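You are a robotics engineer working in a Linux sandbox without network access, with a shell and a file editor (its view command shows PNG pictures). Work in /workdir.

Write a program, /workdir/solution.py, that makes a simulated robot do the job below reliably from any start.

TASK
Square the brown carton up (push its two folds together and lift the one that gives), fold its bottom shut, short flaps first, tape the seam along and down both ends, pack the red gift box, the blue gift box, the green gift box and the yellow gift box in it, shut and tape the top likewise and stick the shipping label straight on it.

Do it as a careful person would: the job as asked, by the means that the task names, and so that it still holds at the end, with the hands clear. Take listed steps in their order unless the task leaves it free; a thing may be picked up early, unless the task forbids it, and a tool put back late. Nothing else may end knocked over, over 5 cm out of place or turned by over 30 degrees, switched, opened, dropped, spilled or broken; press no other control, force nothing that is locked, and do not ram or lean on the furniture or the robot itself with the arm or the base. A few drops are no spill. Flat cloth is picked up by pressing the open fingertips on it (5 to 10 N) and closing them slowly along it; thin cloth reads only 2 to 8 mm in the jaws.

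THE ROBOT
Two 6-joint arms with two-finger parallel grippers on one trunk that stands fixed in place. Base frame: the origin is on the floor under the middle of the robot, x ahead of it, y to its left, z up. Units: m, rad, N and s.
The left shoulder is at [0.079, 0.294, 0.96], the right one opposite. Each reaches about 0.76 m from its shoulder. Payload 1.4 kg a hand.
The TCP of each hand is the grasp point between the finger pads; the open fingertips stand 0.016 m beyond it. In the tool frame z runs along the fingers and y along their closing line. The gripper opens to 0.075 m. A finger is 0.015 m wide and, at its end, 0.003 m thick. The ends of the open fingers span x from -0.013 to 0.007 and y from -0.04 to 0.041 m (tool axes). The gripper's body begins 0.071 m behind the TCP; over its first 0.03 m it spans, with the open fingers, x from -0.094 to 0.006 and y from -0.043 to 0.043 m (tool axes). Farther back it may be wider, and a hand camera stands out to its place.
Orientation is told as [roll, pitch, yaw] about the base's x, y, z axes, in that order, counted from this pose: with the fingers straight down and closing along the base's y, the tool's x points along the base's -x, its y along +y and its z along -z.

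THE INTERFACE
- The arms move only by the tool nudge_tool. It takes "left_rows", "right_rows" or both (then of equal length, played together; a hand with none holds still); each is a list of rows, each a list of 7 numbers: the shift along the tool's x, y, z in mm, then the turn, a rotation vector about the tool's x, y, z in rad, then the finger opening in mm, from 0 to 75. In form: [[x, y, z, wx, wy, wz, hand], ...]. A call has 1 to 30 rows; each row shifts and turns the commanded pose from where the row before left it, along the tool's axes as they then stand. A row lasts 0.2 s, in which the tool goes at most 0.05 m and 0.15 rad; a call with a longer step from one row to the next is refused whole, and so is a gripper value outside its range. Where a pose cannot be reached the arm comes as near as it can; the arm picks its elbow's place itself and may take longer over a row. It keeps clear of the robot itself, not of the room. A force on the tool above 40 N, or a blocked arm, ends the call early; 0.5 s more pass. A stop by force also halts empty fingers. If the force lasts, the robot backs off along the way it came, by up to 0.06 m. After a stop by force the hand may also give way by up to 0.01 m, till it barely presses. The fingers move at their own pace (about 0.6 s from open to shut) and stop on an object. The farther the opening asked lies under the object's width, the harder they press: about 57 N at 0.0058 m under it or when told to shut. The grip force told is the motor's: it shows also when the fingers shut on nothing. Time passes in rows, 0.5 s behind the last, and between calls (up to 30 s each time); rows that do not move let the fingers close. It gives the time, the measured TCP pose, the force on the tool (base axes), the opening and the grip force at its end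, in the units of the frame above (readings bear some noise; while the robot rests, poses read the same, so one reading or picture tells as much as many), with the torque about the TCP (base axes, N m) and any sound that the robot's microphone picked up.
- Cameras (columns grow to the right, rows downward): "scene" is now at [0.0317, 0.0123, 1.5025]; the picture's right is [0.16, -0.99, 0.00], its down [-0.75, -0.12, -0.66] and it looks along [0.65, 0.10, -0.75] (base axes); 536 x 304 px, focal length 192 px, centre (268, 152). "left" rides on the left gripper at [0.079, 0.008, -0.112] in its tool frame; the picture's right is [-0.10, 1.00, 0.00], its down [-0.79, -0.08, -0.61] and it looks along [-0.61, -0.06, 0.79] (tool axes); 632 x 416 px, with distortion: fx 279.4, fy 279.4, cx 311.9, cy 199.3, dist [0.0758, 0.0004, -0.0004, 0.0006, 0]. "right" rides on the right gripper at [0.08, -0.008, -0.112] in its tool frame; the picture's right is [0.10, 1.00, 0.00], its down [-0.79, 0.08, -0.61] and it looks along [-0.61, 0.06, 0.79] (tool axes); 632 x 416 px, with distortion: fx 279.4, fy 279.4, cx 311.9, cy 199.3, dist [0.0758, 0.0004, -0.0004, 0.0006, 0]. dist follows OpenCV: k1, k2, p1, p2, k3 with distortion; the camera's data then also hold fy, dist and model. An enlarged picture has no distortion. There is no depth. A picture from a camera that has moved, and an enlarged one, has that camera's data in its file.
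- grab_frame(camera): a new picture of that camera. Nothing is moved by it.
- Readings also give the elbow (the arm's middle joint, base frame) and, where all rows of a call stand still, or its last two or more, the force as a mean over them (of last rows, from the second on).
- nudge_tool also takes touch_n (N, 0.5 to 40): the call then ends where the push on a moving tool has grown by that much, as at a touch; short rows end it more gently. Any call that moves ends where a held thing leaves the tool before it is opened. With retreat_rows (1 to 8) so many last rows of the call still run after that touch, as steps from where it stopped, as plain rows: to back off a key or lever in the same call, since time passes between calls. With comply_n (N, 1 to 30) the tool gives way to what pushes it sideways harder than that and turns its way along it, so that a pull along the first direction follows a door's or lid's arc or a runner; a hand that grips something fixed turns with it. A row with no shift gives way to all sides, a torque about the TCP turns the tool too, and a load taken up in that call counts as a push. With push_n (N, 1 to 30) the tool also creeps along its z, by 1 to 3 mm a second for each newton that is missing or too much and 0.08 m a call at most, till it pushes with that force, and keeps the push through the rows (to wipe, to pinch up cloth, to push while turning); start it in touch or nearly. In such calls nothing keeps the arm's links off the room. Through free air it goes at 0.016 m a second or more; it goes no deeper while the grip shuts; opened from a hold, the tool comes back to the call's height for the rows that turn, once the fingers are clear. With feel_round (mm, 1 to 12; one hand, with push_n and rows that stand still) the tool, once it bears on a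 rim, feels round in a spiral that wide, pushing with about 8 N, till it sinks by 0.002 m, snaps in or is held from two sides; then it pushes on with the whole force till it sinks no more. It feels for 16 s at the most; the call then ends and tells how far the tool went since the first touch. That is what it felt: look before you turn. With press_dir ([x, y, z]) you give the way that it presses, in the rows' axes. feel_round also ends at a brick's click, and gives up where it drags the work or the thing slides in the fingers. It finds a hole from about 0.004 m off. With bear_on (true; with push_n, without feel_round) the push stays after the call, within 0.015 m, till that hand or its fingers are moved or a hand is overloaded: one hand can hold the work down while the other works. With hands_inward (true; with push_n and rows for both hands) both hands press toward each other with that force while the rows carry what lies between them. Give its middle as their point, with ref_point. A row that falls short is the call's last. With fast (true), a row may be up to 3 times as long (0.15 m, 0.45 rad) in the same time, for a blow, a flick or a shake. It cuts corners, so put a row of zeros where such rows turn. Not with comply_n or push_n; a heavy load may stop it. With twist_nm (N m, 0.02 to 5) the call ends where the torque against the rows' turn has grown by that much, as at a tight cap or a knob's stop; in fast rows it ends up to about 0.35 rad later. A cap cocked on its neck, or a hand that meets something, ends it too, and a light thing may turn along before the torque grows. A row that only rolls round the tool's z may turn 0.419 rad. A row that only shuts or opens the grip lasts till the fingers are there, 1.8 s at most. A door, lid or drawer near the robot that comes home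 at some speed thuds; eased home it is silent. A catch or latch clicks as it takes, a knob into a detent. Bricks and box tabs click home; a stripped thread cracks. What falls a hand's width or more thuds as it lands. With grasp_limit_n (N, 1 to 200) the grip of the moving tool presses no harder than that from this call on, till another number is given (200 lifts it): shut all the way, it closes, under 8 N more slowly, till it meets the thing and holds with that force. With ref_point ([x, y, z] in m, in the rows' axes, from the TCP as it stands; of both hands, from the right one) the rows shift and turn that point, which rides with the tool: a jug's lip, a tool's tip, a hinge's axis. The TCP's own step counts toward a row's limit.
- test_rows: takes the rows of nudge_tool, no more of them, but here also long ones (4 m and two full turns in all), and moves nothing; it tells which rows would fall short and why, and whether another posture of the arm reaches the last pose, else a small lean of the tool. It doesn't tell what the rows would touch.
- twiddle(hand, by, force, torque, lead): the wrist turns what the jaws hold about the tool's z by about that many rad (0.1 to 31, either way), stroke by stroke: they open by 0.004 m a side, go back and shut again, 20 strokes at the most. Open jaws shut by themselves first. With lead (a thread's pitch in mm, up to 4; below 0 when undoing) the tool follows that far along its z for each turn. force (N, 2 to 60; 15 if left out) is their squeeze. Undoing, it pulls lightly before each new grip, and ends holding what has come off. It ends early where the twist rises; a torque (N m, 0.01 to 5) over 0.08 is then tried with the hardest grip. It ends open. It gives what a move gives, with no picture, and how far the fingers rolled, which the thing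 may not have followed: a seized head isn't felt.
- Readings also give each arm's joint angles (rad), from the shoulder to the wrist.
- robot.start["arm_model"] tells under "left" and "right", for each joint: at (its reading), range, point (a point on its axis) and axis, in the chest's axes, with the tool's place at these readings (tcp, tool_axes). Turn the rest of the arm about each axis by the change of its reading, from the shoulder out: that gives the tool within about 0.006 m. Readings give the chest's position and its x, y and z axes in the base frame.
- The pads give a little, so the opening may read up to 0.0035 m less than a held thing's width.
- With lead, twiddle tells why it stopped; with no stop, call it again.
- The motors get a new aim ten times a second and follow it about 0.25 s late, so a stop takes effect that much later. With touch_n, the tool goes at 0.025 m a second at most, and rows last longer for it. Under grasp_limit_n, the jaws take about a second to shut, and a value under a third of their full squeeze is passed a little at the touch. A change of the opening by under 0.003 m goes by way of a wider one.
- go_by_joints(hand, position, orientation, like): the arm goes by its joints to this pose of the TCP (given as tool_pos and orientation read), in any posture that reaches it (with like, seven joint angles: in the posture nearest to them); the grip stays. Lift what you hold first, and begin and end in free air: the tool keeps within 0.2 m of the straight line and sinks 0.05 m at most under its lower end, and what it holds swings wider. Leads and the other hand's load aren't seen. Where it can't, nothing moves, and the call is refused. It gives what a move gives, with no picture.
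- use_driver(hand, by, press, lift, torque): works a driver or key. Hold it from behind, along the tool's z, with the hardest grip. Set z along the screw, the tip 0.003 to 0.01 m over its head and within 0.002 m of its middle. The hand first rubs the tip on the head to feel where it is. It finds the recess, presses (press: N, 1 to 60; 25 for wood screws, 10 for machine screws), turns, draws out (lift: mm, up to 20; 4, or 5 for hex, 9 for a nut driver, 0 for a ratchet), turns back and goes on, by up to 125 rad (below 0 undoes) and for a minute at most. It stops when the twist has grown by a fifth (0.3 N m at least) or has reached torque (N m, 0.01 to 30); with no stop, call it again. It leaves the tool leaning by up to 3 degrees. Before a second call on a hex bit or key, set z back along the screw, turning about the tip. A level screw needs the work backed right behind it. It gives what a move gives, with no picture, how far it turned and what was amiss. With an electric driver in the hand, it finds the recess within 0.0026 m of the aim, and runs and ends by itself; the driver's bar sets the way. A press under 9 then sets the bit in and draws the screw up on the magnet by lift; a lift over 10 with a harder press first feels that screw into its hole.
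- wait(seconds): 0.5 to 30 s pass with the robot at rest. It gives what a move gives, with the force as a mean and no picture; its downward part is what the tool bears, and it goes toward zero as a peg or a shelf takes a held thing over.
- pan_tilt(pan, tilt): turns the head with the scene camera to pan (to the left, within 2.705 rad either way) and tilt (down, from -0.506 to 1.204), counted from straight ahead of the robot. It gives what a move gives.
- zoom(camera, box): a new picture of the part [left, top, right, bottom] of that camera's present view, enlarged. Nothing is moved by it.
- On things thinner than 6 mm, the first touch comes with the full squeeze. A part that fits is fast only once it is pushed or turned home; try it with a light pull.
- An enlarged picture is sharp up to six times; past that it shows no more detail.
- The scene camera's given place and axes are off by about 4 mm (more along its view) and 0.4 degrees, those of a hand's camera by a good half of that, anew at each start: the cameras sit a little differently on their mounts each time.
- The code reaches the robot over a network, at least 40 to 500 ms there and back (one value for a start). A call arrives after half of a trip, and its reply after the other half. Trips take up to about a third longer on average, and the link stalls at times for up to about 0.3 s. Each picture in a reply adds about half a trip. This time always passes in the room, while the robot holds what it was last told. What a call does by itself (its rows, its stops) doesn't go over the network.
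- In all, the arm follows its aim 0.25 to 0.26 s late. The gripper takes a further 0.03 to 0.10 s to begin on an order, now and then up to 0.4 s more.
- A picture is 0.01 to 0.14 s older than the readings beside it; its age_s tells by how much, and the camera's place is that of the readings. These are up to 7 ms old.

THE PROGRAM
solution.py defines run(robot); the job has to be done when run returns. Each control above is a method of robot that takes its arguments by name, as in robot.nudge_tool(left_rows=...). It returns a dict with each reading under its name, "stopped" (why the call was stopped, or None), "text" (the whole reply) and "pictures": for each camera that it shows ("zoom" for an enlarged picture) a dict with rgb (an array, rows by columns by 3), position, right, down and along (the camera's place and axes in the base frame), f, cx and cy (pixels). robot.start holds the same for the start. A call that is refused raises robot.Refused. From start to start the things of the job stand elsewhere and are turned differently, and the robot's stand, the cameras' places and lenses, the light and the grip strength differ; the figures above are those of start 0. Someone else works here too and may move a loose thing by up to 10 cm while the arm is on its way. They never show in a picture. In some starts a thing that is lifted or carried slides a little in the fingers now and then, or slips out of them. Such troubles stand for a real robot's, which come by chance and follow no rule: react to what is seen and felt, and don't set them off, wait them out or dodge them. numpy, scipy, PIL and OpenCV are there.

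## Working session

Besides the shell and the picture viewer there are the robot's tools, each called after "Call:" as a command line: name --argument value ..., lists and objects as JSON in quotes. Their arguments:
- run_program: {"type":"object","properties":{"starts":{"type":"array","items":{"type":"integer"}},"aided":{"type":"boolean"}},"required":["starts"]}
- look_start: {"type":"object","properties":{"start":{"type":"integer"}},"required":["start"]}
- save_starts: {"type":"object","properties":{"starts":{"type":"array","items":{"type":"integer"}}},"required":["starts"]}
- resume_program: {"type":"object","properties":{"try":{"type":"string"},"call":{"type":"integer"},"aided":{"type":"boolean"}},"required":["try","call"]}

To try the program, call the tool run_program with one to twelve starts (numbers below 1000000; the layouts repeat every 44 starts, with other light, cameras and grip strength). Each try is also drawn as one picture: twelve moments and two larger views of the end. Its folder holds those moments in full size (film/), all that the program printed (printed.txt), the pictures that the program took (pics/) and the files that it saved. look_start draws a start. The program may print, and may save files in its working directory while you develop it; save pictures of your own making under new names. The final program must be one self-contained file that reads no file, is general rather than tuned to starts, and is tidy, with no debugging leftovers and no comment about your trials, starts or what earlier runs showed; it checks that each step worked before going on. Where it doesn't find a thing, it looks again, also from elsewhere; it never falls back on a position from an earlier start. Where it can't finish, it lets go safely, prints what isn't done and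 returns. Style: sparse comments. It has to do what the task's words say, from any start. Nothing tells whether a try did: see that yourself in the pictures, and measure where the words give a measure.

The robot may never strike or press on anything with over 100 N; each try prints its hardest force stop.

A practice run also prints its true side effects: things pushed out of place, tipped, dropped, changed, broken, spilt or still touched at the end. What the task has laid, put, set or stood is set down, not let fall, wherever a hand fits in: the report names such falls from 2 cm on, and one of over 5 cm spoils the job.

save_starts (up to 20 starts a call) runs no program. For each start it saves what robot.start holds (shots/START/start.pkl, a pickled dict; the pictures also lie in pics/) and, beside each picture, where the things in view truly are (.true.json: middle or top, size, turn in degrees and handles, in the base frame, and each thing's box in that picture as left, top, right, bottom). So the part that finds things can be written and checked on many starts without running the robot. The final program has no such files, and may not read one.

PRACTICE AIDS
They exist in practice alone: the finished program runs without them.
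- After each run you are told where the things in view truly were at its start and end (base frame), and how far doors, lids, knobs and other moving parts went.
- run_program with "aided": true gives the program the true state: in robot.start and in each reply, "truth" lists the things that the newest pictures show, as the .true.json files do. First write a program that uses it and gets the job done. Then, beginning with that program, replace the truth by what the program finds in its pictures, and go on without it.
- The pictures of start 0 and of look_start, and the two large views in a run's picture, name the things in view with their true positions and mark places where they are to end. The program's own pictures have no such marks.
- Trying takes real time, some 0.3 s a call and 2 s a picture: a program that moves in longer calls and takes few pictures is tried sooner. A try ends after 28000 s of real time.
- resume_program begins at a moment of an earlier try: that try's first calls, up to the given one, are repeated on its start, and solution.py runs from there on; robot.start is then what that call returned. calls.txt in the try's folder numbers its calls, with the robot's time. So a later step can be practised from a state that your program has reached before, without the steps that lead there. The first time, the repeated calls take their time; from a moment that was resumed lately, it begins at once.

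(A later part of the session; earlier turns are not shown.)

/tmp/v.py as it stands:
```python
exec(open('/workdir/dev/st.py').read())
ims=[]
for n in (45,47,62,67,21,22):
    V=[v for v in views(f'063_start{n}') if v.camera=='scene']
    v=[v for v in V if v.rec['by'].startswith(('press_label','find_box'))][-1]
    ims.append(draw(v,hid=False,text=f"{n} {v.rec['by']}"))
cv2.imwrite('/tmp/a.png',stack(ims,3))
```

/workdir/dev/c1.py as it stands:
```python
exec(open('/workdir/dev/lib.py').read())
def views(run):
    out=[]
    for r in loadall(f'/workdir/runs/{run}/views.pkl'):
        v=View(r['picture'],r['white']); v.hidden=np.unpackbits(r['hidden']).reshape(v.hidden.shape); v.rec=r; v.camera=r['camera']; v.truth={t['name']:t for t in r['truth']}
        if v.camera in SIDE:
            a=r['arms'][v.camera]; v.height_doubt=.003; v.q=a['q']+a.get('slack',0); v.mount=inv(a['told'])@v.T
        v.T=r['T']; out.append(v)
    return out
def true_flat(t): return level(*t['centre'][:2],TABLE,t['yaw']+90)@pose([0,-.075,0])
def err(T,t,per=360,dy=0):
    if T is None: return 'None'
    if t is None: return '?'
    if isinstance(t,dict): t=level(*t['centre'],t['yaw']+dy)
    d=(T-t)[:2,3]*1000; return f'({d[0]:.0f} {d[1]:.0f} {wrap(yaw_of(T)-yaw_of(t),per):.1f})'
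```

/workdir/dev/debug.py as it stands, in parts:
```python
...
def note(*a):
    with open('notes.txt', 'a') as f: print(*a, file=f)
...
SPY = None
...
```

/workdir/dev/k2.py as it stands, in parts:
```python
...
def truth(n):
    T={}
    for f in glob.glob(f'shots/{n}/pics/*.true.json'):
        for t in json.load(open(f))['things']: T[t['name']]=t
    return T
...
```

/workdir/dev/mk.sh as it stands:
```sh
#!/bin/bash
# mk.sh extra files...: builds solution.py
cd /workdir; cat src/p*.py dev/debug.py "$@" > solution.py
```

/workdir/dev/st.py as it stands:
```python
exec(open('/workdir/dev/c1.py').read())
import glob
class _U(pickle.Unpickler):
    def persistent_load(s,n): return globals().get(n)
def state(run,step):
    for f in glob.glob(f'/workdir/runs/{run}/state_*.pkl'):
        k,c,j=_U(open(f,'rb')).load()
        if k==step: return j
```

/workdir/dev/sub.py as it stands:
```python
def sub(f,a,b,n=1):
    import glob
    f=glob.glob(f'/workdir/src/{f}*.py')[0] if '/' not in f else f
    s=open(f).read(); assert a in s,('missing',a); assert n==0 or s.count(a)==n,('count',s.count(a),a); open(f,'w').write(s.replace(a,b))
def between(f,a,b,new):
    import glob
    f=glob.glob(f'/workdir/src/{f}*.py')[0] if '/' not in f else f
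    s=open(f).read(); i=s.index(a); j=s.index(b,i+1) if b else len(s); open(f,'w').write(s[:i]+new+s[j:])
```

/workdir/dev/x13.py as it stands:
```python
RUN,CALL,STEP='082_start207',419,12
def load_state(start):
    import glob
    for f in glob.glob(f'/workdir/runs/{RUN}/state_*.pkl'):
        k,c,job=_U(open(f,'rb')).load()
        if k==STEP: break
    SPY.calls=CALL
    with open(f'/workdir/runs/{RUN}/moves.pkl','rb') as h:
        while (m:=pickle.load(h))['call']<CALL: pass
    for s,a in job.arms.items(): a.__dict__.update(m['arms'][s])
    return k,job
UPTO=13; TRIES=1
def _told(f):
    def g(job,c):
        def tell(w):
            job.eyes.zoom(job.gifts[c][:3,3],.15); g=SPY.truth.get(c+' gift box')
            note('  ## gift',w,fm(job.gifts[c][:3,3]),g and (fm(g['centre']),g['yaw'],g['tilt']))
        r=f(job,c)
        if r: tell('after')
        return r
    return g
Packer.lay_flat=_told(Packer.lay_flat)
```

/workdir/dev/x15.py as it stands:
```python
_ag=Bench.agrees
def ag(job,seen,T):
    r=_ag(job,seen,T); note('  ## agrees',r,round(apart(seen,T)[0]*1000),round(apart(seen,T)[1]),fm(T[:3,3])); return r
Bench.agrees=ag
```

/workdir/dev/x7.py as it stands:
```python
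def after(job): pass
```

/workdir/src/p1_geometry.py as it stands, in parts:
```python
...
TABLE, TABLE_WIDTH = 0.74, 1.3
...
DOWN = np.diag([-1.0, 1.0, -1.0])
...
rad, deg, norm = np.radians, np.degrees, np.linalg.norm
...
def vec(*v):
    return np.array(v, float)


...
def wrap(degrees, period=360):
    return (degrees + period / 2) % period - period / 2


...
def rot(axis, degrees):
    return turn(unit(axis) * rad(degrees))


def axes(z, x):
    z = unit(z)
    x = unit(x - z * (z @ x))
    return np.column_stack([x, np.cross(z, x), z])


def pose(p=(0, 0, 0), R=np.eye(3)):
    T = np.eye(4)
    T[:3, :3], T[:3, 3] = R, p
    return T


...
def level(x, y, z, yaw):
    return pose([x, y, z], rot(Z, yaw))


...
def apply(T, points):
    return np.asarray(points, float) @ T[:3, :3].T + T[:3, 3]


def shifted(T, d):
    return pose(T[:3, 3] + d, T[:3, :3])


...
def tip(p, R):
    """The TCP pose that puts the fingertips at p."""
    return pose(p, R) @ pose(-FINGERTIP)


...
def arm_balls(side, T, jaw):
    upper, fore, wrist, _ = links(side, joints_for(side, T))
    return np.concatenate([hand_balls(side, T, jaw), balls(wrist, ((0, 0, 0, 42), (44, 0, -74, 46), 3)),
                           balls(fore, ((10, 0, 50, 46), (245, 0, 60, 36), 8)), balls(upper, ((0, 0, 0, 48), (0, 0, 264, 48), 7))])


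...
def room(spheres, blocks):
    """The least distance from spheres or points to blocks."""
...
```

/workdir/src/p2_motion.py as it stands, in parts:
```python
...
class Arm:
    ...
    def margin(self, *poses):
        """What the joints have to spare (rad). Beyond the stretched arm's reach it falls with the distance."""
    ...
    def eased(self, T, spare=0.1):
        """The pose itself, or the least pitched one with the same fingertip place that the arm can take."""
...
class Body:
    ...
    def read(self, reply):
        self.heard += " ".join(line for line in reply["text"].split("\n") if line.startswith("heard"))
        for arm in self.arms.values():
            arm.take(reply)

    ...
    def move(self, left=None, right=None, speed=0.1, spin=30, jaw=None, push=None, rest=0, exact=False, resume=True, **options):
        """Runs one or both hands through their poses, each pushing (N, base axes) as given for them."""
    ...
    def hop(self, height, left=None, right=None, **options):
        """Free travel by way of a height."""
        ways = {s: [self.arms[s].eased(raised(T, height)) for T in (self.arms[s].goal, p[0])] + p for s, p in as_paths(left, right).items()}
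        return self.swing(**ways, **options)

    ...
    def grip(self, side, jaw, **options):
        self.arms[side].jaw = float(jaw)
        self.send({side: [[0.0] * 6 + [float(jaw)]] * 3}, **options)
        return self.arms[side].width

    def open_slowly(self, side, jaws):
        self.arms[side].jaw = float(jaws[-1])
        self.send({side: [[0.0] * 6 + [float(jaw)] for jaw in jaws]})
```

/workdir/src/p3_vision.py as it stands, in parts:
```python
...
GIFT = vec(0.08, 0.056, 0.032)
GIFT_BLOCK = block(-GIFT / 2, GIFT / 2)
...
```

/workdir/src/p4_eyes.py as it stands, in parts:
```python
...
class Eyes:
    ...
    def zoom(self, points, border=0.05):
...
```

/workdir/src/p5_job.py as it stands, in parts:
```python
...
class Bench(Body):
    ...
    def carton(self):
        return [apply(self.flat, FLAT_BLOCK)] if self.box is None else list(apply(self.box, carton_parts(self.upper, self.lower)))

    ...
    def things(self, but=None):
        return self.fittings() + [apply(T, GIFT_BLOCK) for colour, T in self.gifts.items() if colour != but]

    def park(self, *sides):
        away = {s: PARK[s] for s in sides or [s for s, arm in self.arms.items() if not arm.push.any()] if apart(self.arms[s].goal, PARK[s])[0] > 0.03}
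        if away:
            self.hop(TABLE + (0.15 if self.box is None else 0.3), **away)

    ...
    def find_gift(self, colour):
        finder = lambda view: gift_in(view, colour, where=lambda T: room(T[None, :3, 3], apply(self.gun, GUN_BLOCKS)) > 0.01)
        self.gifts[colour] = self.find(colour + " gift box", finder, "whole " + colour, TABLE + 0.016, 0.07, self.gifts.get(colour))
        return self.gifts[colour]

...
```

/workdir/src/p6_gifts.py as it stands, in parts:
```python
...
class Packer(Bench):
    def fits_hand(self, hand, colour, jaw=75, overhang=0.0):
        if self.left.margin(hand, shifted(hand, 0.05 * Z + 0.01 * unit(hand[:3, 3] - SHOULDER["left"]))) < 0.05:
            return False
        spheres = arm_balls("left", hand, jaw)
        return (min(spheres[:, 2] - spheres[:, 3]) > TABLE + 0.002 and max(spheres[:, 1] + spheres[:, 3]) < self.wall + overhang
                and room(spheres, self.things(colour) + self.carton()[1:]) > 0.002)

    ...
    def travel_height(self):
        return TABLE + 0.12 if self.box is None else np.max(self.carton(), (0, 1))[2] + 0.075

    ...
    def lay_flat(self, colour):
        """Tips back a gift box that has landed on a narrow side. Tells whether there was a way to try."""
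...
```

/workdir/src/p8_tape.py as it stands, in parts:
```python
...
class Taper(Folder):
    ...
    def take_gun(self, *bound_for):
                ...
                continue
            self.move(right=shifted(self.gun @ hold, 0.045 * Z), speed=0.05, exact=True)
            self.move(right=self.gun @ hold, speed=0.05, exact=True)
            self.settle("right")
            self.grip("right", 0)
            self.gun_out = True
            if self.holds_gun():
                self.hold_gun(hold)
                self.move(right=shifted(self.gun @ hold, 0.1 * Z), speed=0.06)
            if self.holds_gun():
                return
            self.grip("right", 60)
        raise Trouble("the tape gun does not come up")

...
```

```bash
cd /workdir; awk '/#298 /,/#327 /' runs/082_start182/notes.txt | sed 's/B(.*\]//' | cut -c1-120; echo; awk '/#345 /,/^== 8/' runs/082_start182/notes.txt | sed 's/B(.*\]//' | cut -c1-100 | tail -28; echo; sed -n '/^== 18/,/FAILED/p' runs/082_start181/notes.txt | sed 's/B(.*\]//' | cut -c1-110 | tail -22
```

```text
 #298 tape_top:1904 l(435 11 929) e(-3 3 -6) F(-4 2 -1) w40 
 #299 tape_top:1905 l(438 12 916) e(-1 4 1) F(-0 1 15) w40 
   hold (-41 -20 -23) 29
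 #302 run_roller:1826 (64 -0 9) p44 d(9 -4) T(68 10 11)  rip
 #303 run_roller:1826 (77 2 9) p42 d(6 -3) T(81 12 12)  rip
 #304 run_roller:1826 (92 5 8) p41 d(5 -3) T(96 14 12) 
 #305 run_roller:1826 (147 22 -49) p52 d(4 -3) T(153 34 -48)  rip
 #306 fly_roller:1840 (141 8 -30) p40 d(0 0) T(144 20 -31) 
 #307 bear_down:1843 l(437 11 914) e(-1 3 -1) F(1 1 18) w40 
 #308 press_tail:1859 (122 11 -16) p37 d(0 0) T(128 20 -18) 
 #309 press_tail:1861 (121 7 -19) p38 d(0 0) T(127 16 -21) 
 #311 inch:1852 (118 4 -18) p38 d(0 0) T(127 16 -22) 
 #312 inch:1852 (118 4 -21) p38 d(0 0) T(128 17 -26) 
 #313 inch:1852 (118 4 -23) p38 d(0 0) T(128 15 -28) 
 #314 inch:1852 (118 4 -26) p38 d(0 0) T(129 16 -31) 
 #315 inch:1852 (118 4 -30) p38 d(0 0) T(128 16 -34) 
 #316 inch:1852 (118 4 -32) p38 d(0 0) T(128 16 -36) 
 #317 inch:1852 (118 6 -37) p38 d(0 0) T(128 19 -42) 
 #318 inch:1852 (118 6 -39) p38 d(0 0) T(128 19 -44) 
 #319 inch:1852 (118 7 -42) p38 d(0 0) T(128 19 -47) 
 #320 inch:1852 (118 6 -44) p37 d(0 0) T(128 18 -49) 
 #321 inch:1852 (117 6 -48) p38 d(0 0) T(126 18 -53) 
 #322 run_roller:1826 (118 8 -49) p42 d(0 0) T(127 20 -54) 
 #323 run_roller:1826 (117 8 -49) p46 d(-2 -1) T(128 19 -52)  snap
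 #324 bear_down:1843 l(439 10 914) e(0 2 -1) F(-1 1 16) w40 
 #325 fly_roller:1840 (144 7 30) p43 d(0 0) T(153 19 32) 
FAILED tape the bottom Trouble('the tape is not pressed on and cut at the near end') tape_seam:1938 tape_near_end:1919
 #327 fly_roller:1840 (145 7 85) p40 d(0 0) T(150 9 84) 

 #410 run_roller:1826 (4 -0 14) p48 d(8 -4) T(-1 -0 12)  rip
 #411 run_roller:1826 (23 1 13) p46 d(8 -4) T(17 1 12)  rip
 #412 run_roller:1826 (41 1 13) p45 d(7 -4) T(35 1 11)  rip
 #413 tape_top:1904 l(439 2 932) e(-1 3 -3) F(-3 2 -1) w40 
 #414 tape_top:1905 l(441 4 916) e(1 5 1) F(-1 1 15) w40 
   hold (-37 -20 -26) 32
 #417 run_roller:1826 (59 2 13) p42 d(7 -5) T(55 -3 12)  rip, rip
 #418 run_roller:1826 (77 3 13) p42 d(7 -4) T(77 -2 11)  rip
 #419 run_roller:1826 (92 6 13) p41 d(6 -4) T(92 0 11) 
 #420 run_roller:1826 (106 8 11) p40 d(5 -5) T(105 3 12)  rip
 #421 fly_roller:1840 (141 11 -24) p36 d(0 0) T(139 7 -29) 
 #422 bear_down:1843 l(439 3 913) e(-1 4 -2) F(0 2 17) w40 
 #423 press_tail:1859 (127 12 -24) p39 d(0 0) T(127 7 -30)  rip
 #424 press_tail:1861 (127 12 -23) p39 d(0 0) T(127 7 -30) 
 #426 inch:1852 (123 3 -23) p38 d(0 0) T(127 3 -33) 
 #427 inch:1852 (123 3 -25) p38 d(0 0) T(127 3 -34) 
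 #428 inch:1852 (123 3 -26) p38 d(0 0) T(128 5 -35) 
 #429 inch:1852 (123 3 -29) p38 d(0 0) T(128 4 -38) 
 #430 inch:1852 (123 4 -32) p38 d(0 0) T(127 5 -39) 
 #431 inch:1852 (123 4 -34) p38 d(0 0) T(127 7 -44)  rip
 #432 run_roller:1826 (123 7 -30) p40 d(0 0) T(128 7 -40)  rip
 #433 run_roller:1826 (123 6 -30) p46 d(0 -1) T(128 8 -39)  snap
 #434 bear_down:1843 l(440 3 913) e(-0 4 -2) F(2 1 18) w40 
 #435 fly_roller:1840 (149 8 34) p43 d(0 0) T(153 11 28) 
 #436 tape_seam:1939 l(444 1 953) e(4 2 -2) F(-0 -0 -2) w40 
 #437 park:977 l(349 363 1163) e(3 3 -2) F(0 -0 -2) w40 
 #438 tape_seam:1941 r(379 -28 980) e(-6 -2 -8) F(-3 -0 -6) w22 
== 8 lay the tape gun down after the bottom @439 866s

== 18 tape the top @503 1044s
   found tape gun (518 -523 769) 10
 #505 take_gun:1706 r(483 -540 827) e(1 7 -2) F(-0 -1 0) w60 
  ## agrees True 7 0 (518 -523 769)
 #507 take_gun:1713 r(491 -545 795) e(3 1 -2) F(-1 0 -0) w60 
 #508 take_gun:1714 r(490 -544 749) e(2 2 -3) F(-1 1 -0) w60 
 #509 take_gun:1715 r(488 -543 747) e(1 3 -5) F(1 -2 -1) w60 
 #510 take_gun:1715 r(490 -544 751) e(2 2 -1) F(-0 1 -1) w60 
 #511 take_gun:1716 r(490 -545 751) e(2 2 -1) F(-2 1 -1) w22 
 #512 take_gun:1720 r(674 -545 870) e(2 2 -2) F(-0 0 -6) w22 
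 #514 tape_seam:1931 r(545 51 873) e(3 -4 -7) F(3 -0 -3) w22 
   hold (-41 -17 -21) 22
 #518 fly_roller:1840 (-155 6 -4) p73 d(0 0) T(-128 9 -23) 
 #519 bear_down:1843 l(398 4 841) e(2 3 -1) F(-0 0 12) w75 
 #520 press_tail:1859 (-117 -2 -10) p80 d(0 0) T(-122 2 5)  rip
 #522 inch:1852 (-125 -8 1) p78 d(0 0) T(-121 -2 5) 
FAILED tape the top Trouble('the tape does not take hold') tape_seam:1936 tape_far_end:1885 need_tape:1836
```

```bash
cd /workdir; cat > /tmp/e.py <<'E'
exec(open('/workdir/dev/sub.py').read())
sub('p8_','self.move(right=shifted(self.gun @ hold, 0.1 * Z), speed=0.06)','self.move(right=arm.eased(shifted(self.gun @ hold, 0.1 * Z), 0), speed=0.06)')
E
python3 /tmp/e.py; bash dev/mk.sh dev/x7.py dev/x15.py dev/x13.py; grep -n "^ *41[6-9]\b\|^ *420\b" runs/082_start207/calls.txt | cut -c1-120; rm -f /tmp/a.png; python3 dev/v.py 082 0 6
```

```text
416:416 846.3 s go_by_joints
417:417 846.5 s zoom
418:418 851.4 s nudge_tool
419:419 855.7 s nudge_tool
420:420 855.8 s zoom
```

Call:
resume_program --try "082_start207" --call 419 --aided true

```text
start 207: the program ran to its end; ended at 918 s after 32 calls; force stops 0; side effects: none; picture: runs/083_start207/film.png
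truly, at the start (base frame, m): brown carton middle [0.334, -0.053, 0.742], turned -86.0 degrees; red gift box middle [0.536, -0.063, 0.756], turned -23.0 degrees; brown carton inside top [0.294, -0.056, 0.818], turned -86.0 degrees; blue gift box middle [0.541, 0.184, 0.756], turned 38.0 degrees; green gift box middle [0.462, 0.349, 0.756], turned -125.0 degrees; yellow gift box middle [0.4, 0.182, 0.756], turned 161.0 degrees; shipping label middle [0.62, -0.345, 0.815], turned -72.0 degrees; brown carton left wall middle [0.331, -0.018, 0.748], turned to 2.0 degrees (shut 90.0, open 0.0); brown carton left top flap middle [0.411, -0.012, 0.748], turned to 0.0 degrees (shut 90.0, open 0.0); red tape gun middle [0.406, -0.508, 0.769], turned -1.0 degrees; brown carton left bottom flap middle [0.251, -0.024, 0.748], turned to 0.0 degrees (shut 90.0, open 0.0); brown carton front top flap middle [0.417, -0.046, 0.742], turned to 0.0 degrees (shut 90.0, open 0.0); brown carton front bottom flap middle [0.25, -0.059, 0.742], turned to 0.0 degrees (shut 90.0, open 0.0); brown carton right bottom flap middle [0.268, -0.243, 0.744], turned to -0.0 degrees (shut 90.0, open 0.0); brown carton right wall middle [0.348, -0.237, 0.744], turned to 2.0 degrees (shut 90.0, open 0.0); brown carton back bottom flap middle [0.262, -0.209, 0.751], turned to 0.0 degrees (shut 90.0, open 0.0)
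truly, at the end (base frame, m): brown carton middle [0.303, 0.049, 0.788], turned 88.0 degrees; red gift box middle [0.419, -0.016, 0.763], turned 173.0 degrees; blue gift box middle [0.347, -0.01, 0.763], turned -3.0 degrees; green gift box middle [0.462, 0.349, 0.756], turned -125.0 degrees; yellow gift box middle [0.546, 0.444, 0.756], turned 0.0 degrees; shipping label middle [0.62, -0.345, 0.815], turned -72.0 degrees; brown carton back top flap middle [0.457, 0.05, 0.871], turned to -0.1 degrees (shut 90.0, open 0.0); brown carton left top flap middle [0.376, -0.063, 0.867], turned to -1.4 degrees (shut 90.0, open 0.0); brown carton front top flap middle [0.302, 0.049, 0.871], turned to -1.5 degrees (shut 90.0, open 0.0); brown carton right top flap middle [0.384, 0.161, 0.867], turned to -0.5 degrees (shut 90.0, open 0.0); brown carton left wall middle [0.376, -0.063, 0.788], turned to 87.4 degrees (shut 90.0, open 0.0); brown carton back wall middle [0.457, 0.05, 0.787], turned to 92.6 degrees (shut 90.0, open 0.0); brown carton left bottom flap middle [0.375, -0.024, 0.746], turned to 89.8 degrees (shut 90.0, open 0.0); brown carton back bottom flap middle [0.418, 0.051, 0.742], turned to 89.9 degrees (shut 90.0, open 0.0); brown carton right wall middle [0.384, 0.161, 0.788], turned to 87.4 degrees (shut 90.0, open 0.0); brown carton right bottom flap middle [0.384, 0.123, 0.746], turned to 89.9 degrees (shut 90.0, open 0.0)
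truly, parts that move: brown carton left wall turns from 90 (shut) to 0 (open) degrees: 2 at the start, 2 to 135 on the way, 87.4 at the end; brown carton left top flap turns from 90 (shut) to 0 (open) degrees: 0 at the start, -1.6 to 0 on the way, -1.4 at the end; brown carton left bottom flap turns from 90 (shut) to 0 (open) degrees: 0 at the start, 0 to 136.8 on the way, 89.8 at the end; brown carton front top flap turns from 90 (shut) to 0 (open) degrees: 0 at the start, -2.7 to 3 on the way, -1.5 at the end; brown carton front bottom flap turns from 90 (shut) to 0 (open) degrees: 0 at the start, -0.6 to 90.3 on the way, 90.2 at the end; brown carton right bottom flap turns from 90 (shut) to 0 (open) degrees: -0 at the start, -0 to 132.4 on the way, 89.9 at the end; brown carton right wall turns from 90 (shut) to 0 (open) degrees: 2 at the start, 2 to 135 on the way, 87.4 at the end; brown carton back bottom flap turns from 90 (shut) to 0 (open) degrees: 0 at the start, 0 to 90.3 on the way, 89.9 at the end
```

```bash
cd /workdir; sed 's/ B(.*//' runs/083_start207/notes.txt | cut -c1-110 | head -24
cat > dev/x16.py <<'E'
# stands the blue box on its long side first
_ls=load_state
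def load_state(start):
    k,job=_ls(start); T=job.find_gift('blue'); way=T[:3,1]*-np.sign(T[1,1]); top=T[:3,3]+.026*Z
    a,b=(job.left.eased(tip(top+d,rot(X,20)@DOWN)) for d in (-.05*way,.045*way+.022*Z))
    job.hop(job.travel_height(),left=a,jaw=0,exact=True); job.move(left=b,speed=.025); job.park('left')
    job.eyes.zoom(T[:3,3],.15); note('pre',SPY.truth.get('blue gift box'))
    return k,job
E
bash dev/mk.sh dev/x7.py dev/x15.py dev/x13.py dev/x16.py
```

```text
== 12 pack the blue gift box @419 856s
   found blue gift box (273 460 780) 2
   found green gift box (463 348 756) -36
   found yellow gift box (547 443 756) 89
   box True (389 50 787) 87  (1 1 -0 1) |
   found blue gift box (273 460 780) 2
   found green gift box (463 348 756) -36
   found yellow gift box (547 443 756) 90
 #427 lay_flat:1223 l(220 454 802) e(-3 -4 -2) F(1 -0 -1) w0
 #428 lay_flat:1224 l(300 460 816) e(-1 -0 -2) F(-4 -2 0) w0
 #429 park:980 l(344 362 1162) e(-2 2 -3) F(0 2 3) w0
  ## gift after (323 462 780) ('(326 465 756)', 95.0, 180)
   found blue gift box (328 464 756) 5
   found green gift box (463 348 756) -36
   found yellow gift box (547 443 756) 89
 #434 pick:1138 l(314 461 827) e(-2 -2 -2) F(1 -1 1) w75
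  ## agrees True 5 0 (328 464 756)
 #436 pick:1145 l(318 465 788) e(-1 -2 -2) F(-0 -1 0) w75
 #437 pick:1146 l(319 465 789) e(-1 -2 -2) F(1 0 -0) w75
 #438 pick:1146 l(318 466 789) e(-1 -1 -2) F(1 1 1) w75
 #439 pick:1147 l(316 465 758) e(-3 -2 -2) F(-1 0 -0) w75
 #440 pick:1150 l(316 465 758) e(-3 -2 -2) F(0 -0 1) w56
 #441 pick:1153 l(318 466 807) e(-2 -1 -4) F(-1 -1 -3) w56
 #442 stow:1249 l(387 -0 959) e(1 1 3) F(1 -1 0) w56 r(61 30 0)t0 b(64 1 194)t179
```

Call:
resume_program --try "082_start207" --call 419 --aided true

```text
start 207: the program ran to its end; ended at 970 s after 55 calls; force stops 0; side effects: none; picture: runs/084_start207/film.png
truly, at the start (base frame, m): brown carton middle [0.334, -0.053, 0.742], turned -86.0 degrees; red gift box middle [0.536, -0.063, 0.756], turned -23.0 degrees; brown carton inside top [0.294, -0.056, 0.818], turned -86.0 degrees; blue gift box middle [0.541, 0.184, 0.756], turned 38.0 degrees; green gift box middle [0.462, 0.349, 0.756], turned -125.0 degrees; yellow gift box middle [0.4, 0.182, 0.756], turned 161.0 degrees; shipping label middle [0.62, -0.345, 0.815], turned -72.0 degrees; brown carton left wall middle [0.331, -0.018, 0.748], turned to 2.0 degrees (shut 90.0, open 0.0); brown carton left top flap middle [0.411, -0.012, 0.748], turned to 0.0 degrees (shut 90.0, open 0.0); red tape gun middle [0.406, -0.508, 0.769], turned -1.0 degrees; brown carton left bottom flap middle [0.251, -0.024, 0.748], turned to 0.0 degrees (shut 90.0, open 0.0); brown carton front top flap middle [0.417, -0.046, 0.742], turned to 0.0 degrees (shut 90.0, open 0.0); brown carton front bottom flap middle [0.25, -0.059, 0.742], turned to 0.0 degrees (shut 90.0, open 0.0); brown carton right bottom flap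 middle [0.268, -0.243, 0.744], turned to -0.0 degrees (shut 90.0, open 0.0); brown carton right wall middle [0.348, -0.237, 0.744], turned to 2.0 degrees (shut 90.0, open 0.0); brown carton back bottom flap middle [0.262, -0.209, 0.751], turned to 0.0 degrees (shut 90.0, open 0.0)
truly, at the end (base frame, m): brown carton middle [0.304, 0.049, 0.788], turned 88.0 degrees; red gift box middle [0.419, -0.017, 0.763], turned 173.0 degrees; blue gift box middle [0.346, -0.01, 0.763], turned -4.0 degrees; green gift box middle [0.462, 0.349, 0.756], turned -125.0 degrees; yellow gift box middle [0.546, 0.444, 0.756], turned 0.0 degrees; shipping label middle [0.62, -0.345, 0.815], turned -72.0 degrees; brown carton back top flap middle [0.458, 0.05, 0.871], turned to -0.1 degrees (shut 90.0, open 0.0); brown carton left top flap middle [0.377, -0.064, 0.867], turned to -1.5 degrees (shut 90.0, open 0.0); brown carton front top flap middle [0.303, 0.049, 0.871], turned to -1.5 degrees (shut 90.0, open 0.0); brown carton right top flap middle [0.385, 0.161, 0.867], turned to -0.5 degrees (shut 90.0, open 0.0); brown carton left wall middle [0.377, -0.063, 0.788], turned to 87.4 degrees (shut 90.0, open 0.0); brown carton back wall middle [0.458, 0.05, 0.787], turned to 92.6 degrees (shut 90.0, open 0.0); brown carton left bottom flap middle [0.376, -0.024, 0.746], turned to 89.8 degrees (shut 90.0, open 0.0); brown carton back bottom flap middle [0.419, 0.051, 0.742], turned to 89.9 degrees (shut 90.0, open 0.0); brown carton right wall middle [0.385, 0.161, 0.788], turned to 87.4 degrees (shut 90.0, open 0.0); brown carton front bottom flap middle [0.342, 0.047, 0.742], turned to 90.2 degrees (shut 90.0, open 0.0)
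truly, parts that move: brown carton left wall turns from 90 (shut) to 0 (open) degrees: 2 at the start, 2 to 87.4 on the way, 87.4 at the end; brown carton left top flap turns from 90 (shut) to 0 (open) degrees: 0 at the start, -1.5 to 0 on the way, -1.5 at the end; brown carton left bottom flap turns from 90 (shut) to 0 (open) degrees: 0 at the start, 0 to 89.9 on the way, 89.8 at the end; brown carton front top flap turns from 90 (shut) to 0 (open) degrees: 0 at the start, -1.6 to 0.4 on the way, -1.5 at the end; brown carton front bottom flap turns from 90 (shut) to 0 (open) degrees: 0 at the start, 0 to 90.2 on the way, 90.2 at the end; brown carton right bottom flap turns from 90 (shut) to 0 (open) degrees: -0 at the start, -0 to 89.9 on the way, 89.9 at the end; brown carton right wall turns from 90 (shut) to 0 (open) degrees: 2 at the start, 2 to 87.4 on the way, 87.4 at the end; brown carton back bottom flap turns from 90 (shut) to 0 (open) degrees: 0 at the start, 0 to 89.9 on the way, 89.9 at the end
```

View /tmp/a.png

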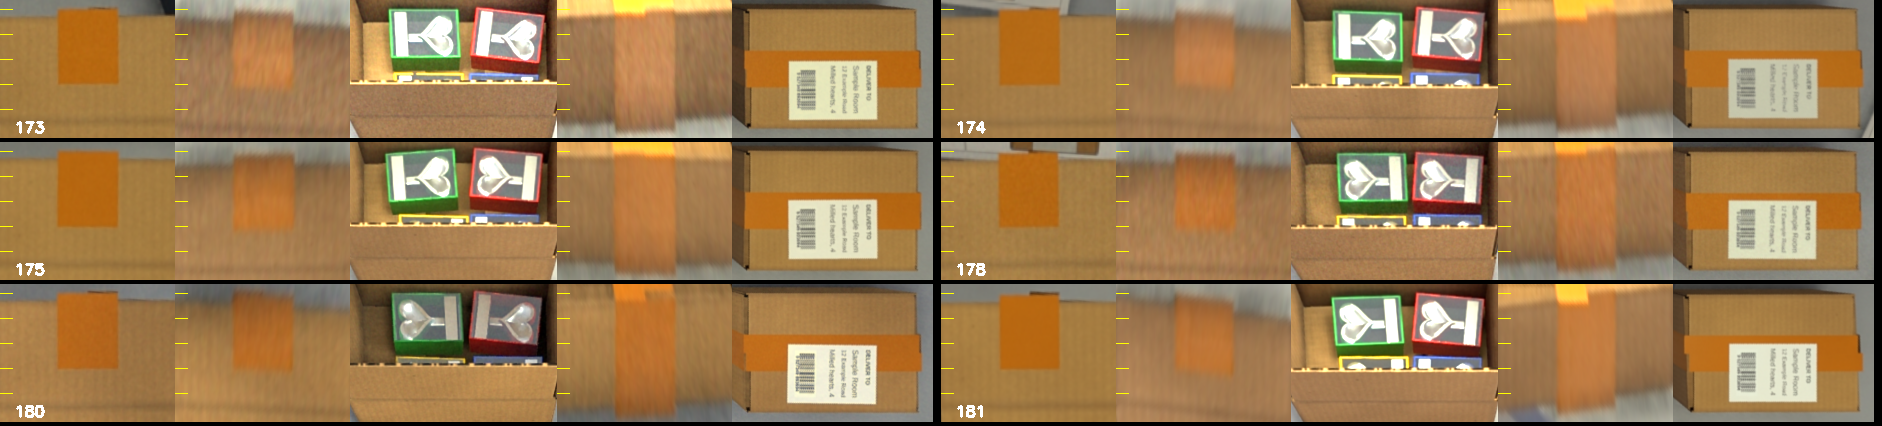

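```bash
cd /workdir; cp solution_079.py solution.py; sed 's/ B(.*//' runs/084_start207/notes.txt | grep -v "green\|yellow\|park" | cut -c1-150 | head -26
```

```text
   found blue gift box (273 460 780) 2
 #421 load_state:2305 l(269 514 808) e(-2 4 2) F(1 0 -1) w0
 #422 load_state:2305 l(269 415 825) e(-5 0 -3) F(0 0 -1) w0
pre {'name': 'blue gift box', 'centre': [0.274, 0.408, 0.78], 'size': [0.056, 0.08, 0.032], 'yaw': 92.0, 'tilt': 90, 'foot_top_z': [0.74, 0.82]}
== 12 pack the blue gift box @424 871s
   found blue gift box (275 407 780) -0
   box True (389 50 787) 87  (1 1 -0 1) |
   found blue gift box (275 407 780) -0
 #432 lay_flat:1223 l(222 404 802) e(-3 -3 -2) F(-0 -1 -1) w0
 #433 lay_flat:1224 l(303 406 817) e(0 -0 -1) F(-2 -0 -0) w0
  ## gift after (325 407 780) ('(332 410 756)', 93.0, 180)
   found blue gift box (334 409 756) 3
 #439 pick:1138 l(332 410 826) e(-2 0 -3) F(0 -0 1) w75
  ## agrees True 4 0 (334 409 756)
 #441 pick:1145 l(335 411 788) e(-2 -1 -2) F(-0 -1 0) w75
 #442 pick:1146 l(335 411 789) e(-1 -1 -2) F(-1 -1 -0) w75
 #443 pick:1146 l(340 413 791) e(4 1 1) F(1 2 -0) w75
 #444 pick:1147 l(334 411 759) e(-2 -1 -1) F(-1 0 0) w75
 #445 pick:1150 l(334 411 759) e(-2 -1 -1) F(-0 -0 1) w56
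 #446 pick:1153 l(336 412 806) e(-0 -0 -4) F(-1 -0 -3) w56
 #447 shift:1177 l(273 458 806) e(-7 -4 -4) F(1 0 0) w56
 #448 put:1160 l(274 458 759) e(-6 -4 -0) F(-1 -2 5) w56
 #449 put:1163 l(274 458 759) e(-6 -4 2) F(-2 -2 9) w56
 #450 put:1164 l(274 458 759) e(-6 -4 -0) F(-2 -2 3) w56
 #451 put:1165 l(274 458 759) e(-6 -4 -0) F(1 0 1) w75 
 #452 put:1166 l(281 463 798) e(1 1 -1) F(0 -0 -2) w75 
```

```bash
cd /workdir; cat > dev/x16.py <<'E'
# stands the blue box on its long side first
_ls=load_state
def pre_way(job,T):
    best_=None
    for yaw in (90,-90):
        for l in range(20,71,5):
            R=lambda l: rot(X,l)@rot(Z,yaw)@DOWN
            p=T[:3,3]; q=vec(.33,.32,TABLE+.03)
            w=[pose(p+.07*Z,R(l)),pose(p,R(l)),pose(p+.03*Z,R(l)),pose((p+q)/2+.04*Z,R(l-30)),pose(q+.04*Z,R(l-90)),pose(q,R(l-90))]
            m=job.left.margin(*w); c=min(min(arm_balls('left',H,60)@[0,0,1,-1])-TABLE for H in w)
            if c>0.002 and (best_ is None or m>best_[0]): best_=(m,yaw,l,w)
    return best_
def load_state(start):
    k,job=_ls(start); T=job.find_gift('blue'); w=pre_way(job,T)[3]
    job.hop(job.travel_height(),left=w[0],jaw=60,exact=True); job.move(left=w[1],speed=.04,exact=True); job.grip('left',0,grasp_limit_n=35)
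    job.move(left=w[2:],speed=.05,exact=True); job.open_slowly('left',(30,34,40,50,60)); job.move(left=job.left.eased(shifted(w[-1],.06*Z)),speed=.05,grasp_limit_n=200); job.park('left')
    job.eyes.zoom(T[:3,3],.2); note('pre',SPY.truth.get('blue gift box'))
    return k,job
E
cat > /tmp/t4.py <<'E'
exec(open('/workdir/dev/st.py').read())
load_state=None
exec(open('/workdir/dev/x16.py').read())
j=state('082_start207',12)
print(pre_way(j,level(.273,.46,.78,2))[:3])
E
python3 /tmp/t4.py; bash dev/mk.sh dev/x7.py dev/x15.py dev/x13.py dev/x16.py
```

```text
(np.float64(0.4712129335301656), 90, 40)
```

Call:
resume_program --try "082_start207" --call 419 --aided true

```text
start 207: the program ran to its end; ended at 1022 s after 71 calls; force stops 0; side effects: none; picture: runs/085_start207/film.png
truly, at the start (base frame, m): brown carton middle [0.334, -0.053, 0.742], turned -86.0 degrees; red gift box middle [0.536, -0.063, 0.756], turned -23.0 degrees; brown carton inside top [0.294, -0.056, 0.818], turned -86.0 degrees; blue gift box middle [0.541, 0.184, 0.756], turned 38.0 degrees; green gift box middle [0.462, 0.349, 0.756], turned -125.0 degrees; yellow gift box middle [0.4, 0.182, 0.756], turned 161.0 degrees; shipping label middle [0.62, -0.345, 0.815], turned -72.0 degrees; brown carton left wall middle [0.331, -0.018, 0.748], turned to 2.0 degrees (shut 90.0, open 0.0); brown carton left top flap middle [0.411, -0.012, 0.748], turned to 0.0 degrees (shut 90.0, open 0.0); red tape gun middle [0.406, -0.508, 0.769], turned -1.0 degrees; brown carton left bottom flap middle [0.251, -0.024, 0.748], turned to 0.0 degrees (shut 90.0, open 0.0); brown carton front top flap middle [0.417, -0.046, 0.742], turned to 0.0 degrees (shut 90.0, open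 0.0); brown carton front bottom flap middle [0.25, -0.059, 0.742], turned to 0.0 degrees (shut 90.0, open 0.0); brown carton right bottom flap middle [0.268, -0.243, 0.744], turned to -0.0 degrees (shut 90.0, open 0.0); brown carton right wall middle [0.348, -0.237, 0.744], turned to 2.0 degrees (shut 90.0, open 0.0); brown carton back bottom flap middle [0.262, -0.209, 0.751], turned to 0.0 degrees (shut 90.0, open 0.0)
truly, at the end (base frame, m): brown carton middle [0.302, 0.049, 0.788], turned 88.0 degrees; red gift box middle [0.419, -0.016, 0.763], turned 174.0 degrees; brown carton inside top [0.379, 0.046, 0.748], turned 88.0 degrees; blue gift box middle [0.346, -0.008, 0.763], turned 179.0 degrees; green gift box middle [0.462, 0.349, 0.756], turned -125.0 degrees; shipping label middle [0.62, -0.345, 0.815], turned -72.0 degrees; brown carton back top flap middle [0.456, 0.05, 0.871], turned to -0.1 degrees (shut 90.0, open 0.0); brown carton left top flap middle [0.376, -0.064, 0.867], turned to -1.4 degrees (shut 90.0, open 0.0); brown carton front top flap middle [0.302, 0.049, 0.871], turned to -1.5 degrees (shut 90.0, open 0.0); brown carton right top flap middle [0.383, 0.161, 0.867], turned to -0.5 degrees (shut 90.0, open 0.0); brown carton left wall middle [0.376, -0.063, 0.788], turned to 87.4 degrees (shut 90.0, open 0.0); brown carton back wall middle [0.456, 0.05, 0.787], turned to 92.6 degrees (shut 90.0, open 0.0); brown carton left bottom flap middle [0.375, -0.024, 0.746], turned to 89.8 degrees (shut 90.0, open 0.0); brown carton back bottom flap middle [0.418, 0.051, 0.742], turned to 89.9 degrees (shut 90.0, open 0.0); brown carton right wall middle [0.383, 0.161, 0.788], turned to 87.4 degrees (shut 90.0, open 0.0); brown carton right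 bottom flap middle [0.383, 0.123, 0.746], turned to 89.8 degrees (shut 90.0, open 0.0)
truly, parts that move: brown carton left wall turns from 90 (shut) to 0 (open) degrees: 2 at the start, 2 to 87.4 on the way, 87.4 at the end; brown carton left top flap turns from 90 (shut) to 0 (open) degrees: 0 at the start, -1.5 to 0 on the way, -1.4 at the end; brown carton left bottom flap turns from 90 (shut) to 0 (open) degrees: 0 at the start, 0 to 89.9 on the way, 89.8 at the end; brown carton front top flap turns from 90 (shut) to 0 (open) degrees: 0 at the start, -1.7 to 0.4 on the way, -1.5 at the end; brown carton front bottom flap turns from 90 (shut) to 0 (open) degrees: 0 at the start, 0 to 90.2 on the way, 90.2 at the end; brown carton right bottom flap turns from 90 (shut) to 0 (open) degrees: -0 at the start, -0 to 89.9 on the way, 89.8 at the end; brown carton right wall turns from 90 (shut) to 0 (open) degrees: 2 at the start, 2 to 87.4 on the way, 87.4 at the end; brown carton back bottom flap turns from 90 (shut) to 0 (open) degrees: 0 at the start, 0 to 89.9 on the way, 89.9 at the end
```

```bash
cd /workdir; cp solution_079.py solution.py; sed 's/ B(.*//' runs/085_start207/notes.txt | grep -v "green\|yellow\|park\|pick\|put\|stow" | cut -c1-150 | head -26
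```

```text
   found blue gift box (273 460 780) 2
 #421 load_state:2314 l(270 470 837) e(-3 -2 -3) F(1 0 -1) w59
 #422 load_state:2314 l(270 470 768) e(-3 -2 -2) F(-2 -0 0) w59
 #423 load_state:2314 l(269 471 768) e(-3 -1 -2) F(-0 0 0) w32
 #424 load_state:2315 l(330 307 769) e(0 -3 12) F(-2 -0 8) w32
 #425 load_state:2315 l(330 307 770) e(0 -3 13) F(-0 -0 -0) w60
 #426 load_state:2315 l(330 307 818) e(0 -2 0) F(1 1 -1) w60
pre {'name': 'blue gift box', 'centre': [0.329, 0.284, 0.768], 'size': [0.056, 0.08, 0.032], 'yaw': -90.0, 'tilt': 90, 'foot_top_z': [0.74, 0.796]}
== 12 pack the blue gift box @428 886s
   found blue gift box (330 283 768) 89
   box True (389 50 787) 87  (1 1 -0 1) |
   found blue gift box (330 283 768) 88
 #439 lay_flat:1223 l(273 286 778) e(-6 1 -2) F(-1 0 0) w0
 #440 lay_flat:1224 l(351 282 793) e(-6 -0 -1) F(-3 -0 1) w0
  ## gift after (380 282 768) ('(372 282 768)', -178.0, 90)
   found blue gift box (373 281 768) -90
 #446 lay_flat:1223 l(417 282 776) e(-6 0 -4) F(-1 0 -1) w0
 #447 lay_flat:1224 l(343 281 791) e(-1 0 -3) F(3 0 0) w0
  ## gift after (323 281 768) ('(339 283 768)', 180.0, 90)
   found blue gift box (339 282 768) 88
 #453 lay_flat:1223 l(284 284 778) e(-6 -0 -2) F(-1 0 0) w0
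 #454 lay_flat:1224 l(366 281 793) e(-2 -0 -1) F(-3 -1 0) w0
  ## gift after (389 281 768) ('(363 282 768)', 0.0, 90)
   found blue gift box (364 282 768) 88
 #460 lay_flat:1223 l(407 281 775) e(-7 1 -5) F(-0 -0 -0) w0
 #461 lay_flat:1224 l(336 283 792) e(1 1 -2) F(3 1 -0) w0
```

```bash
cd /workdir; grep "## gift" runs/085_start207/notes.txt; grep -n "def hand_balls" -B12 -A14 src/p1_geometry.py
```

```text
  ## gift after (380 282 768) ('(372 282 768)', -178.0, 90)
  ## gift after (323 281 768) ('(339 283 768)', 180.0, 90)
  ## gift after (389 281 768) ('(363 282 768)', 0.0, 90)
  ## gift after (314 283 768) ('(317 284 768)', 179.0, 90)
  ## gift after (368 281 768) ('(366 283 756)', 179.0, 180)
176-def jacobian(side, q):
177-    T = fk(side, q)
178-    changes = [(fk(side, q + d) - T) / 1e-5 for d in np.eye(6) * 1e-5]
179-    return np.array([np.r_[D[:3, 3], (D[:3, :3] @ T[:3, :3].T)[[2, 0, 1], [1, 2, 0]]] for D in changes]).T
180-
181-
182-def balls(T, *runs):
183-    """Rows of (x, y, z, radius) along straight runs, each given by its two ends and a count."""
184-    rows = np.concatenate([np.linspace(a, b, n) for a, b, n in runs]) / 1000
185-    return np.column_stack([apply(T, rows[:, :3]), rows[:, 3]])
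186-
187-
188:def hand_balls(side, T, jaw):
189-    runs = [((-44, 0, -110, 34), (-44, 0, -200, 36), 4), ((-5, 0, -150, 9), (70, 8 * SIDE[side], -125, 9), 6),
190-            ((88, 8 * SIDE[side], -122, 16),) * 2 + (1,), ((-12, 0, -86, 20), (-76, 0, -86, 20), 3)]
191-    for s in (-1, 1):
192-        y = s * jaw / 2
193-        runs += [((2, y + 2 * s, 11, 5), (-6, y + 13 * s, -62, 14), 6), ((-9, y + 2 * s, 11, 5), (-62, y + 9 * s, -62, 12), 7),
194-                 ((-12, 27 * s, -86, 20), (-76, 27 * s, -86, 20), 3)]
195-    return balls(T, *runs)
196-
197-
198-def arm_balls(side, T, jaw):
199-    upper, fore, wrist, _ = links(side, joints_for(side, T))
200-    return np.concatenate([hand_balls(side, T, jaw), balls(wrist, ((0, 0, 0, 42), (44, 0, -74, 46), 3)),
201-                           balls(fore, ((10, 0, 50, 46), (245, 0, 60, 36), 8)), balls(upper, ((0, 0, 0, 48), (0, 0, 264, 48), 7))])
202-
```

```bash
cd /workdir; grep -n "def axes" -A5 src/p1_geometry.py; cat > /tmp/e.py <<'E'
exec(open('/workdir/dev/sub.py').read())
between('p6','    def lay_flat','    def clear_gifts','''    def lay_flat(self, colour):
        """Takes a gift box that has landed on a narrow side between the fingers and tips it back. Tells whether there was a way to try."""
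        T, others = self.gifts[colour], self.things(colour) + self.carton()

        def space(way):
            lands = T[:3, 3] + 0.065 * way
            return min(room(lands[None], others) + 0.02, lands[0] - self.front, self.wall - lands[1])

        ways = [way for way in sorted((T[:3, 2], -T[:3, 2]), key=space, reverse=True) if abs(way[2]) < 0.1 and space(way) > 0.02]
        for way, lean, flip in itertools.product(ways, (0, -20, 20, -35, 35, -50, 50), (1, -1)):
            hinge, foot = np.cross(Z, way), vec(*T[:2, 3], TABLE) + GIFT[2] / 2 * way
            hand = pose(T[:3, 3] + 0.012 * Z, rot(way, lean) @ axes(-Z, flip * hinge))
            arc = [pose(foot, rot(hinge, angle)) @ pose(-foot) @ hand for angle in (0, 22, 44)]
            if all(self.fits_hand(H, colour, 60, 0.02) for H in arc):
                self.hop(self.travel_height(), left=self.left.eased(shifted(hand, 0.065 * Z), 0.03), jaw=60, exact=True)
                self.move(left=hand, speed=0.04, exact=True)
                self.grip("left", 34)
                self.move(left=arc, speed=0.03, spin=20, rest=1)
                self.move(left=self.left.eased(arc[-1] @ pose(-0.055 * Z), 0.03), speed=0.03, jaw=60)
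                self.gifts[colour] = shifted(T, 0.05 * way)
                return True
        return False

''')
E
python3 /tmp/e.py; cat > /tmp/t3.py <<'E'
exec(open('/workdir/dev/st.py').read())
j=state('082_start207',12)
j.hop=j.move=j.park=j.grip=lambda *a,**k:None
for keep in (True,False):
  if not keep: j.gifts={'blue':None}
  rng=np.random.default_rng(0); bad=[]; n_=0
  for n in range(150 if keep else 90):
    ax=(X,Y)[n%2]; T=level(rng.uniform(.27,.6),rng.uniform(.25,j.wall-.04),TABLE+(.028,.04)[n%2],rng.uniform(0,180))@pose(R=rot(ax,90))
    if room(apply(T,GIFT_BLOCK),j.things('blue')+j.carton())<.01: continue
    j.gifts['blue']=T; n_+=1
    if not j.lay_flat('blue'): bad.append((*np.round(T[:2,3]*100).astype(int).tolist(),round(wrap(deg(np.arctan2(T[1,2],T[0,2])),180))))
  print(len(bad),n_,sorted(bad))
E
python3 /tmp/t3.py
```

```text
57:def axes(z, x):
58-    z = unit(z)
59-    x = unit(x - z * (z @ x))
60-    return np.column_stack([x, np.cross(z, x), z])
61-
62-
25 79 [(28, 29, -21), (28, 43, 21), (29, 37, 77), (29, 46, 12), (30, 25, -32), (31, 35, 0), (31, 36, 71), (33, 35, -79), (39, 29, 71), (39, 35, 7), (41, 45, -67), (42, 45, -57), (43, 45, -71), (43, 49, 50), (44, 27, 87), (45, 25, -52), (45, 45, 89), (46, 30, 86), (46, 40, 83), (51, 41, 20), (55, 26, 41), (59, 34, 9), (59, 37, -44), (59, 40, -32), (60, 32, -30)]
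10 89 [(28, 43, 21), (29, 46, 12), (31, 35, 0), (33, 35, -79), (55, 26, 41), (56, 45, 30), (58, 45, 0), (59, 34, 9), (59, 48, -45), (60, 44, -3)]
```

```bash
cd /workdir; cat > /tmp/e.py <<'E'
exec(open('/workdir/dev/sub.py').read())
between('p6','    def lay_flat','    def clear_gifts','''    def lay_flat(self, colour):
        """Tips back, with a rising stroke, a gift box that has landed on a narrow side. Tells whether there was a way to try."""
        T, others = self.gifts[colour], self.things(colour) + self.carton()
        top = T[:3, 3] + (T[2, 3] - TABLE) * Z

        def space(way):
            lands = T[:3, 3] + 0.065 * way
            return min(room(lands[None], others) + 0.02, lands[0] - self.front, self.wall - lands[1])

        ways = [way for way in sorted((T[:3, 2], -T[:3, 2]), key=space, reverse=True) if abs(way[2]) < 0.1 and space(way) > 0.01]
        for way, yaw, lean in itertools.product(ways, (0, -45, 45, -90), (0, 20)):
            R = rot(X, lean) @ rot(Z, yaw) @ DOWN
            start, end = (self.left.eased(tip(top + d, R)) for d in (-0.05 * way - 0.036 * Z, 0.03 * way + 0.003 * Z))
            if self.fits_hand(start, colour, 0, 0.02) and self.fits_hand(end, colour, 0, 0.02):
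                self.hop(self.travel_height() + 0.03, left=start, jaw=0, speed=0.12, exact=True)
                self.move(left=end, speed=0.03)
                self.gifts[colour] = shifted(T, 0.05 * way)
                return True
        return False

''')
E
python3 /tmp/e.py; python3 /tmp/t3.py;  bash dev/mk.sh dev/x7.py dev/x15.py dev/x13.py dev/x16.py
```

```text
13 79 [(51, 41, 20), (52, 27, -13), (55, 26, 41), (55, 31, -65), (56, 31, -68), (56, 31, -68), (57, 33, 43), (58, 28, -49), (59, 34, 9), (59, 37, -44), (59, 40, -32), (60, 32, -30), (60, 33, 33)]
25 89 [(53, 31, 9), (53, 48, -42), (54, 35, -31), (54, 37, -2), (54, 37, 42), (54, 39, -38), (55, 26, 41), (55, 31, -65), (55, 34, 59), (56, 31, -68), (56, 31, -68), (56, 37, 74), (56, 38, -28), (56, 45, 30), (56, 49, -8), (58, 28, -49), (58, 36, 46), (58, 45, 0), (58, 49, -87), (59, 34, 9), (59, 40, -32), (59, 42, -63), (59, 48, -45), (60, 33, 33), (60, 44, -3)]
```

Call:
resume_program --try "082_start207" --call 419 --aided true

```text
start 207: the program ran to its end; ended at 957 s after 44 calls; force stops 0; side effects: none; picture: runs/086_start207/film.png
truly, at the start (base frame, m): brown carton middle [0.334, -0.053, 0.742], turned -86.0 degrees; red gift box middle [0.536, -0.063, 0.756], turned -23.0 degrees; brown carton inside top [0.294, -0.056, 0.818], turned -86.0 degrees; blue gift box middle [0.541, 0.184, 0.756], turned 38.0 degrees; green gift box middle [0.462, 0.349, 0.756], turned -125.0 degrees; yellow gift box middle [0.4, 0.182, 0.756], turned 161.0 degrees; shipping label middle [0.62, -0.345, 0.815], turned -72.0 degrees; brown carton left wall middle [0.331, -0.018, 0.748], turned to 2.0 degrees (shut 90.0, open 0.0); brown carton left top flap middle [0.411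, -0.012, 0.748], turned to 0.0 degrees (shut 90.0, open 0.0); red tape gun middle [0.406, -0.508, 0.769], turned -1.0 degrees; brown carton left bottom flap middle [0.251, -0.024, 0.748], turned to 0.0 degrees (shut 90.0, open 0.0); brown carton front top flap middle [0.417, -0.046, 0.742], turned to 0.0 degrees (shut 90.0, open 0.0); brown carton front bottom flap middle [0.25, -0.059, 0.742], turned to 0.0 degrees (shut 90.0, open 0.0); brown carton right bottom flap middle [0.268, -0.243, 0.744], turned to -0.0 degrees (shut 90.0, open 0.0); brown carton right wall middle [0.348, -0.237, 0.744], turned to 2.0 degrees (shut 90.0, open 0.0); brown carton back bottom flap middle [0.262, -0.209, 0.751], turned to 0.0 degrees (shut 90.0, open 0.0)
truly, at the end (base frame, m): brown carton middle [0.304, 0.049, 0.788], turned 88.0 degrees; red gift box middle [0.42, -0.016, 0.763], turned 173.0 degrees; blue gift box middle [0.348, -0.009, 0.763], turned 179.0 degrees; green gift box middle [0.462, 0.349, 0.756], turned -125.0 degrees; yellow gift box middle [0.546, 0.444, 0.756], turned 0.0 degrees; shipping label middle [0.62, -0.345, 0.815], turned -72.0 degrees; brown carton back top flap middle [0.458, 0.05, 0.871], turned to -0.1 degrees (shut 90.0, open 0.0); brown carton left top flap middle [0.377, -0.064, 0.867], turned to -1.4 degrees (shut 90.0, open 0.0); brown carton front top flap middle [0.303, 0.049, 0.871], turned to -1.4 degrees (shut 90.0, open 0.0); brown carton right top flap middle [0.384, 0.161, 0.867], turned to -0.5 degrees (shut 90.0, open 0.0); brown carton left wall middle [0.377, -0.063, 0.788], turned to 87.4 degrees (shut 90.0, open 0.0); brown carton back wall middle [0.457, 0.05, 0.787], turned to 92.6 degrees (shut 90.0, open 0.0);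 brown carton left bottom flap middle [0.376, -0.024, 0.746], turned to 89.8 degrees (shut 90.0, open 0.0); brown carton back bottom flap middle [0.419, 0.051, 0.742], turned to 89.9 degrees (shut 90.0, open 0.0); brown carton right wall middle [0.385, 0.161, 0.788], turned to 87.4 degrees (shut 90.0, open 0.0); brown carton right bottom flap middle [0.385, 0.123, 0.746], turned to 89.9 degrees (shut 90.0, open 0.0)
truly, parts that move: brown carton left wall turns from 90 (shut) to 0 (open) degrees: 2 at the start, 2 to 87.4 on the way, 87.4 at the end; brown carton left top flap turns from 90 (shut) to 0 (open) degrees: 0 at the start, -1.5 to 0 on the way, -1.4 at the end; brown carton left bottom flap turns from 90 (shut) to 0 (open) degrees: 0 at the start, 0 to 89.9 on the way, 89.8 at the end; brown carton front top flap turns from 90 (shut) to 0 (open) degrees: 0 at the start, -1.4 to 0.4 on the way, -1.4 at the end; brown carton front bottom flap turns from 90 (shut) to 0 (open) degrees: 0 at the start, 0 to 90.2 on the way, 90.2 at the end; brown carton right bottom flap turns from 90 (shut) to 0 (open) degrees: -0 at the start, -0 to 89.9 on the way, 89.9 at the end; brown carton right wall turns from 90 (shut) to 0 (open) degrees: 2 at the start, 2 to 87.4 on the way, 87.4 at the end; brown carton back bottom flap turns from 90 (shut) to 0 (open) degrees: 0 at the start, 0 to 89.9 on the way, 89.9 at the end
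```

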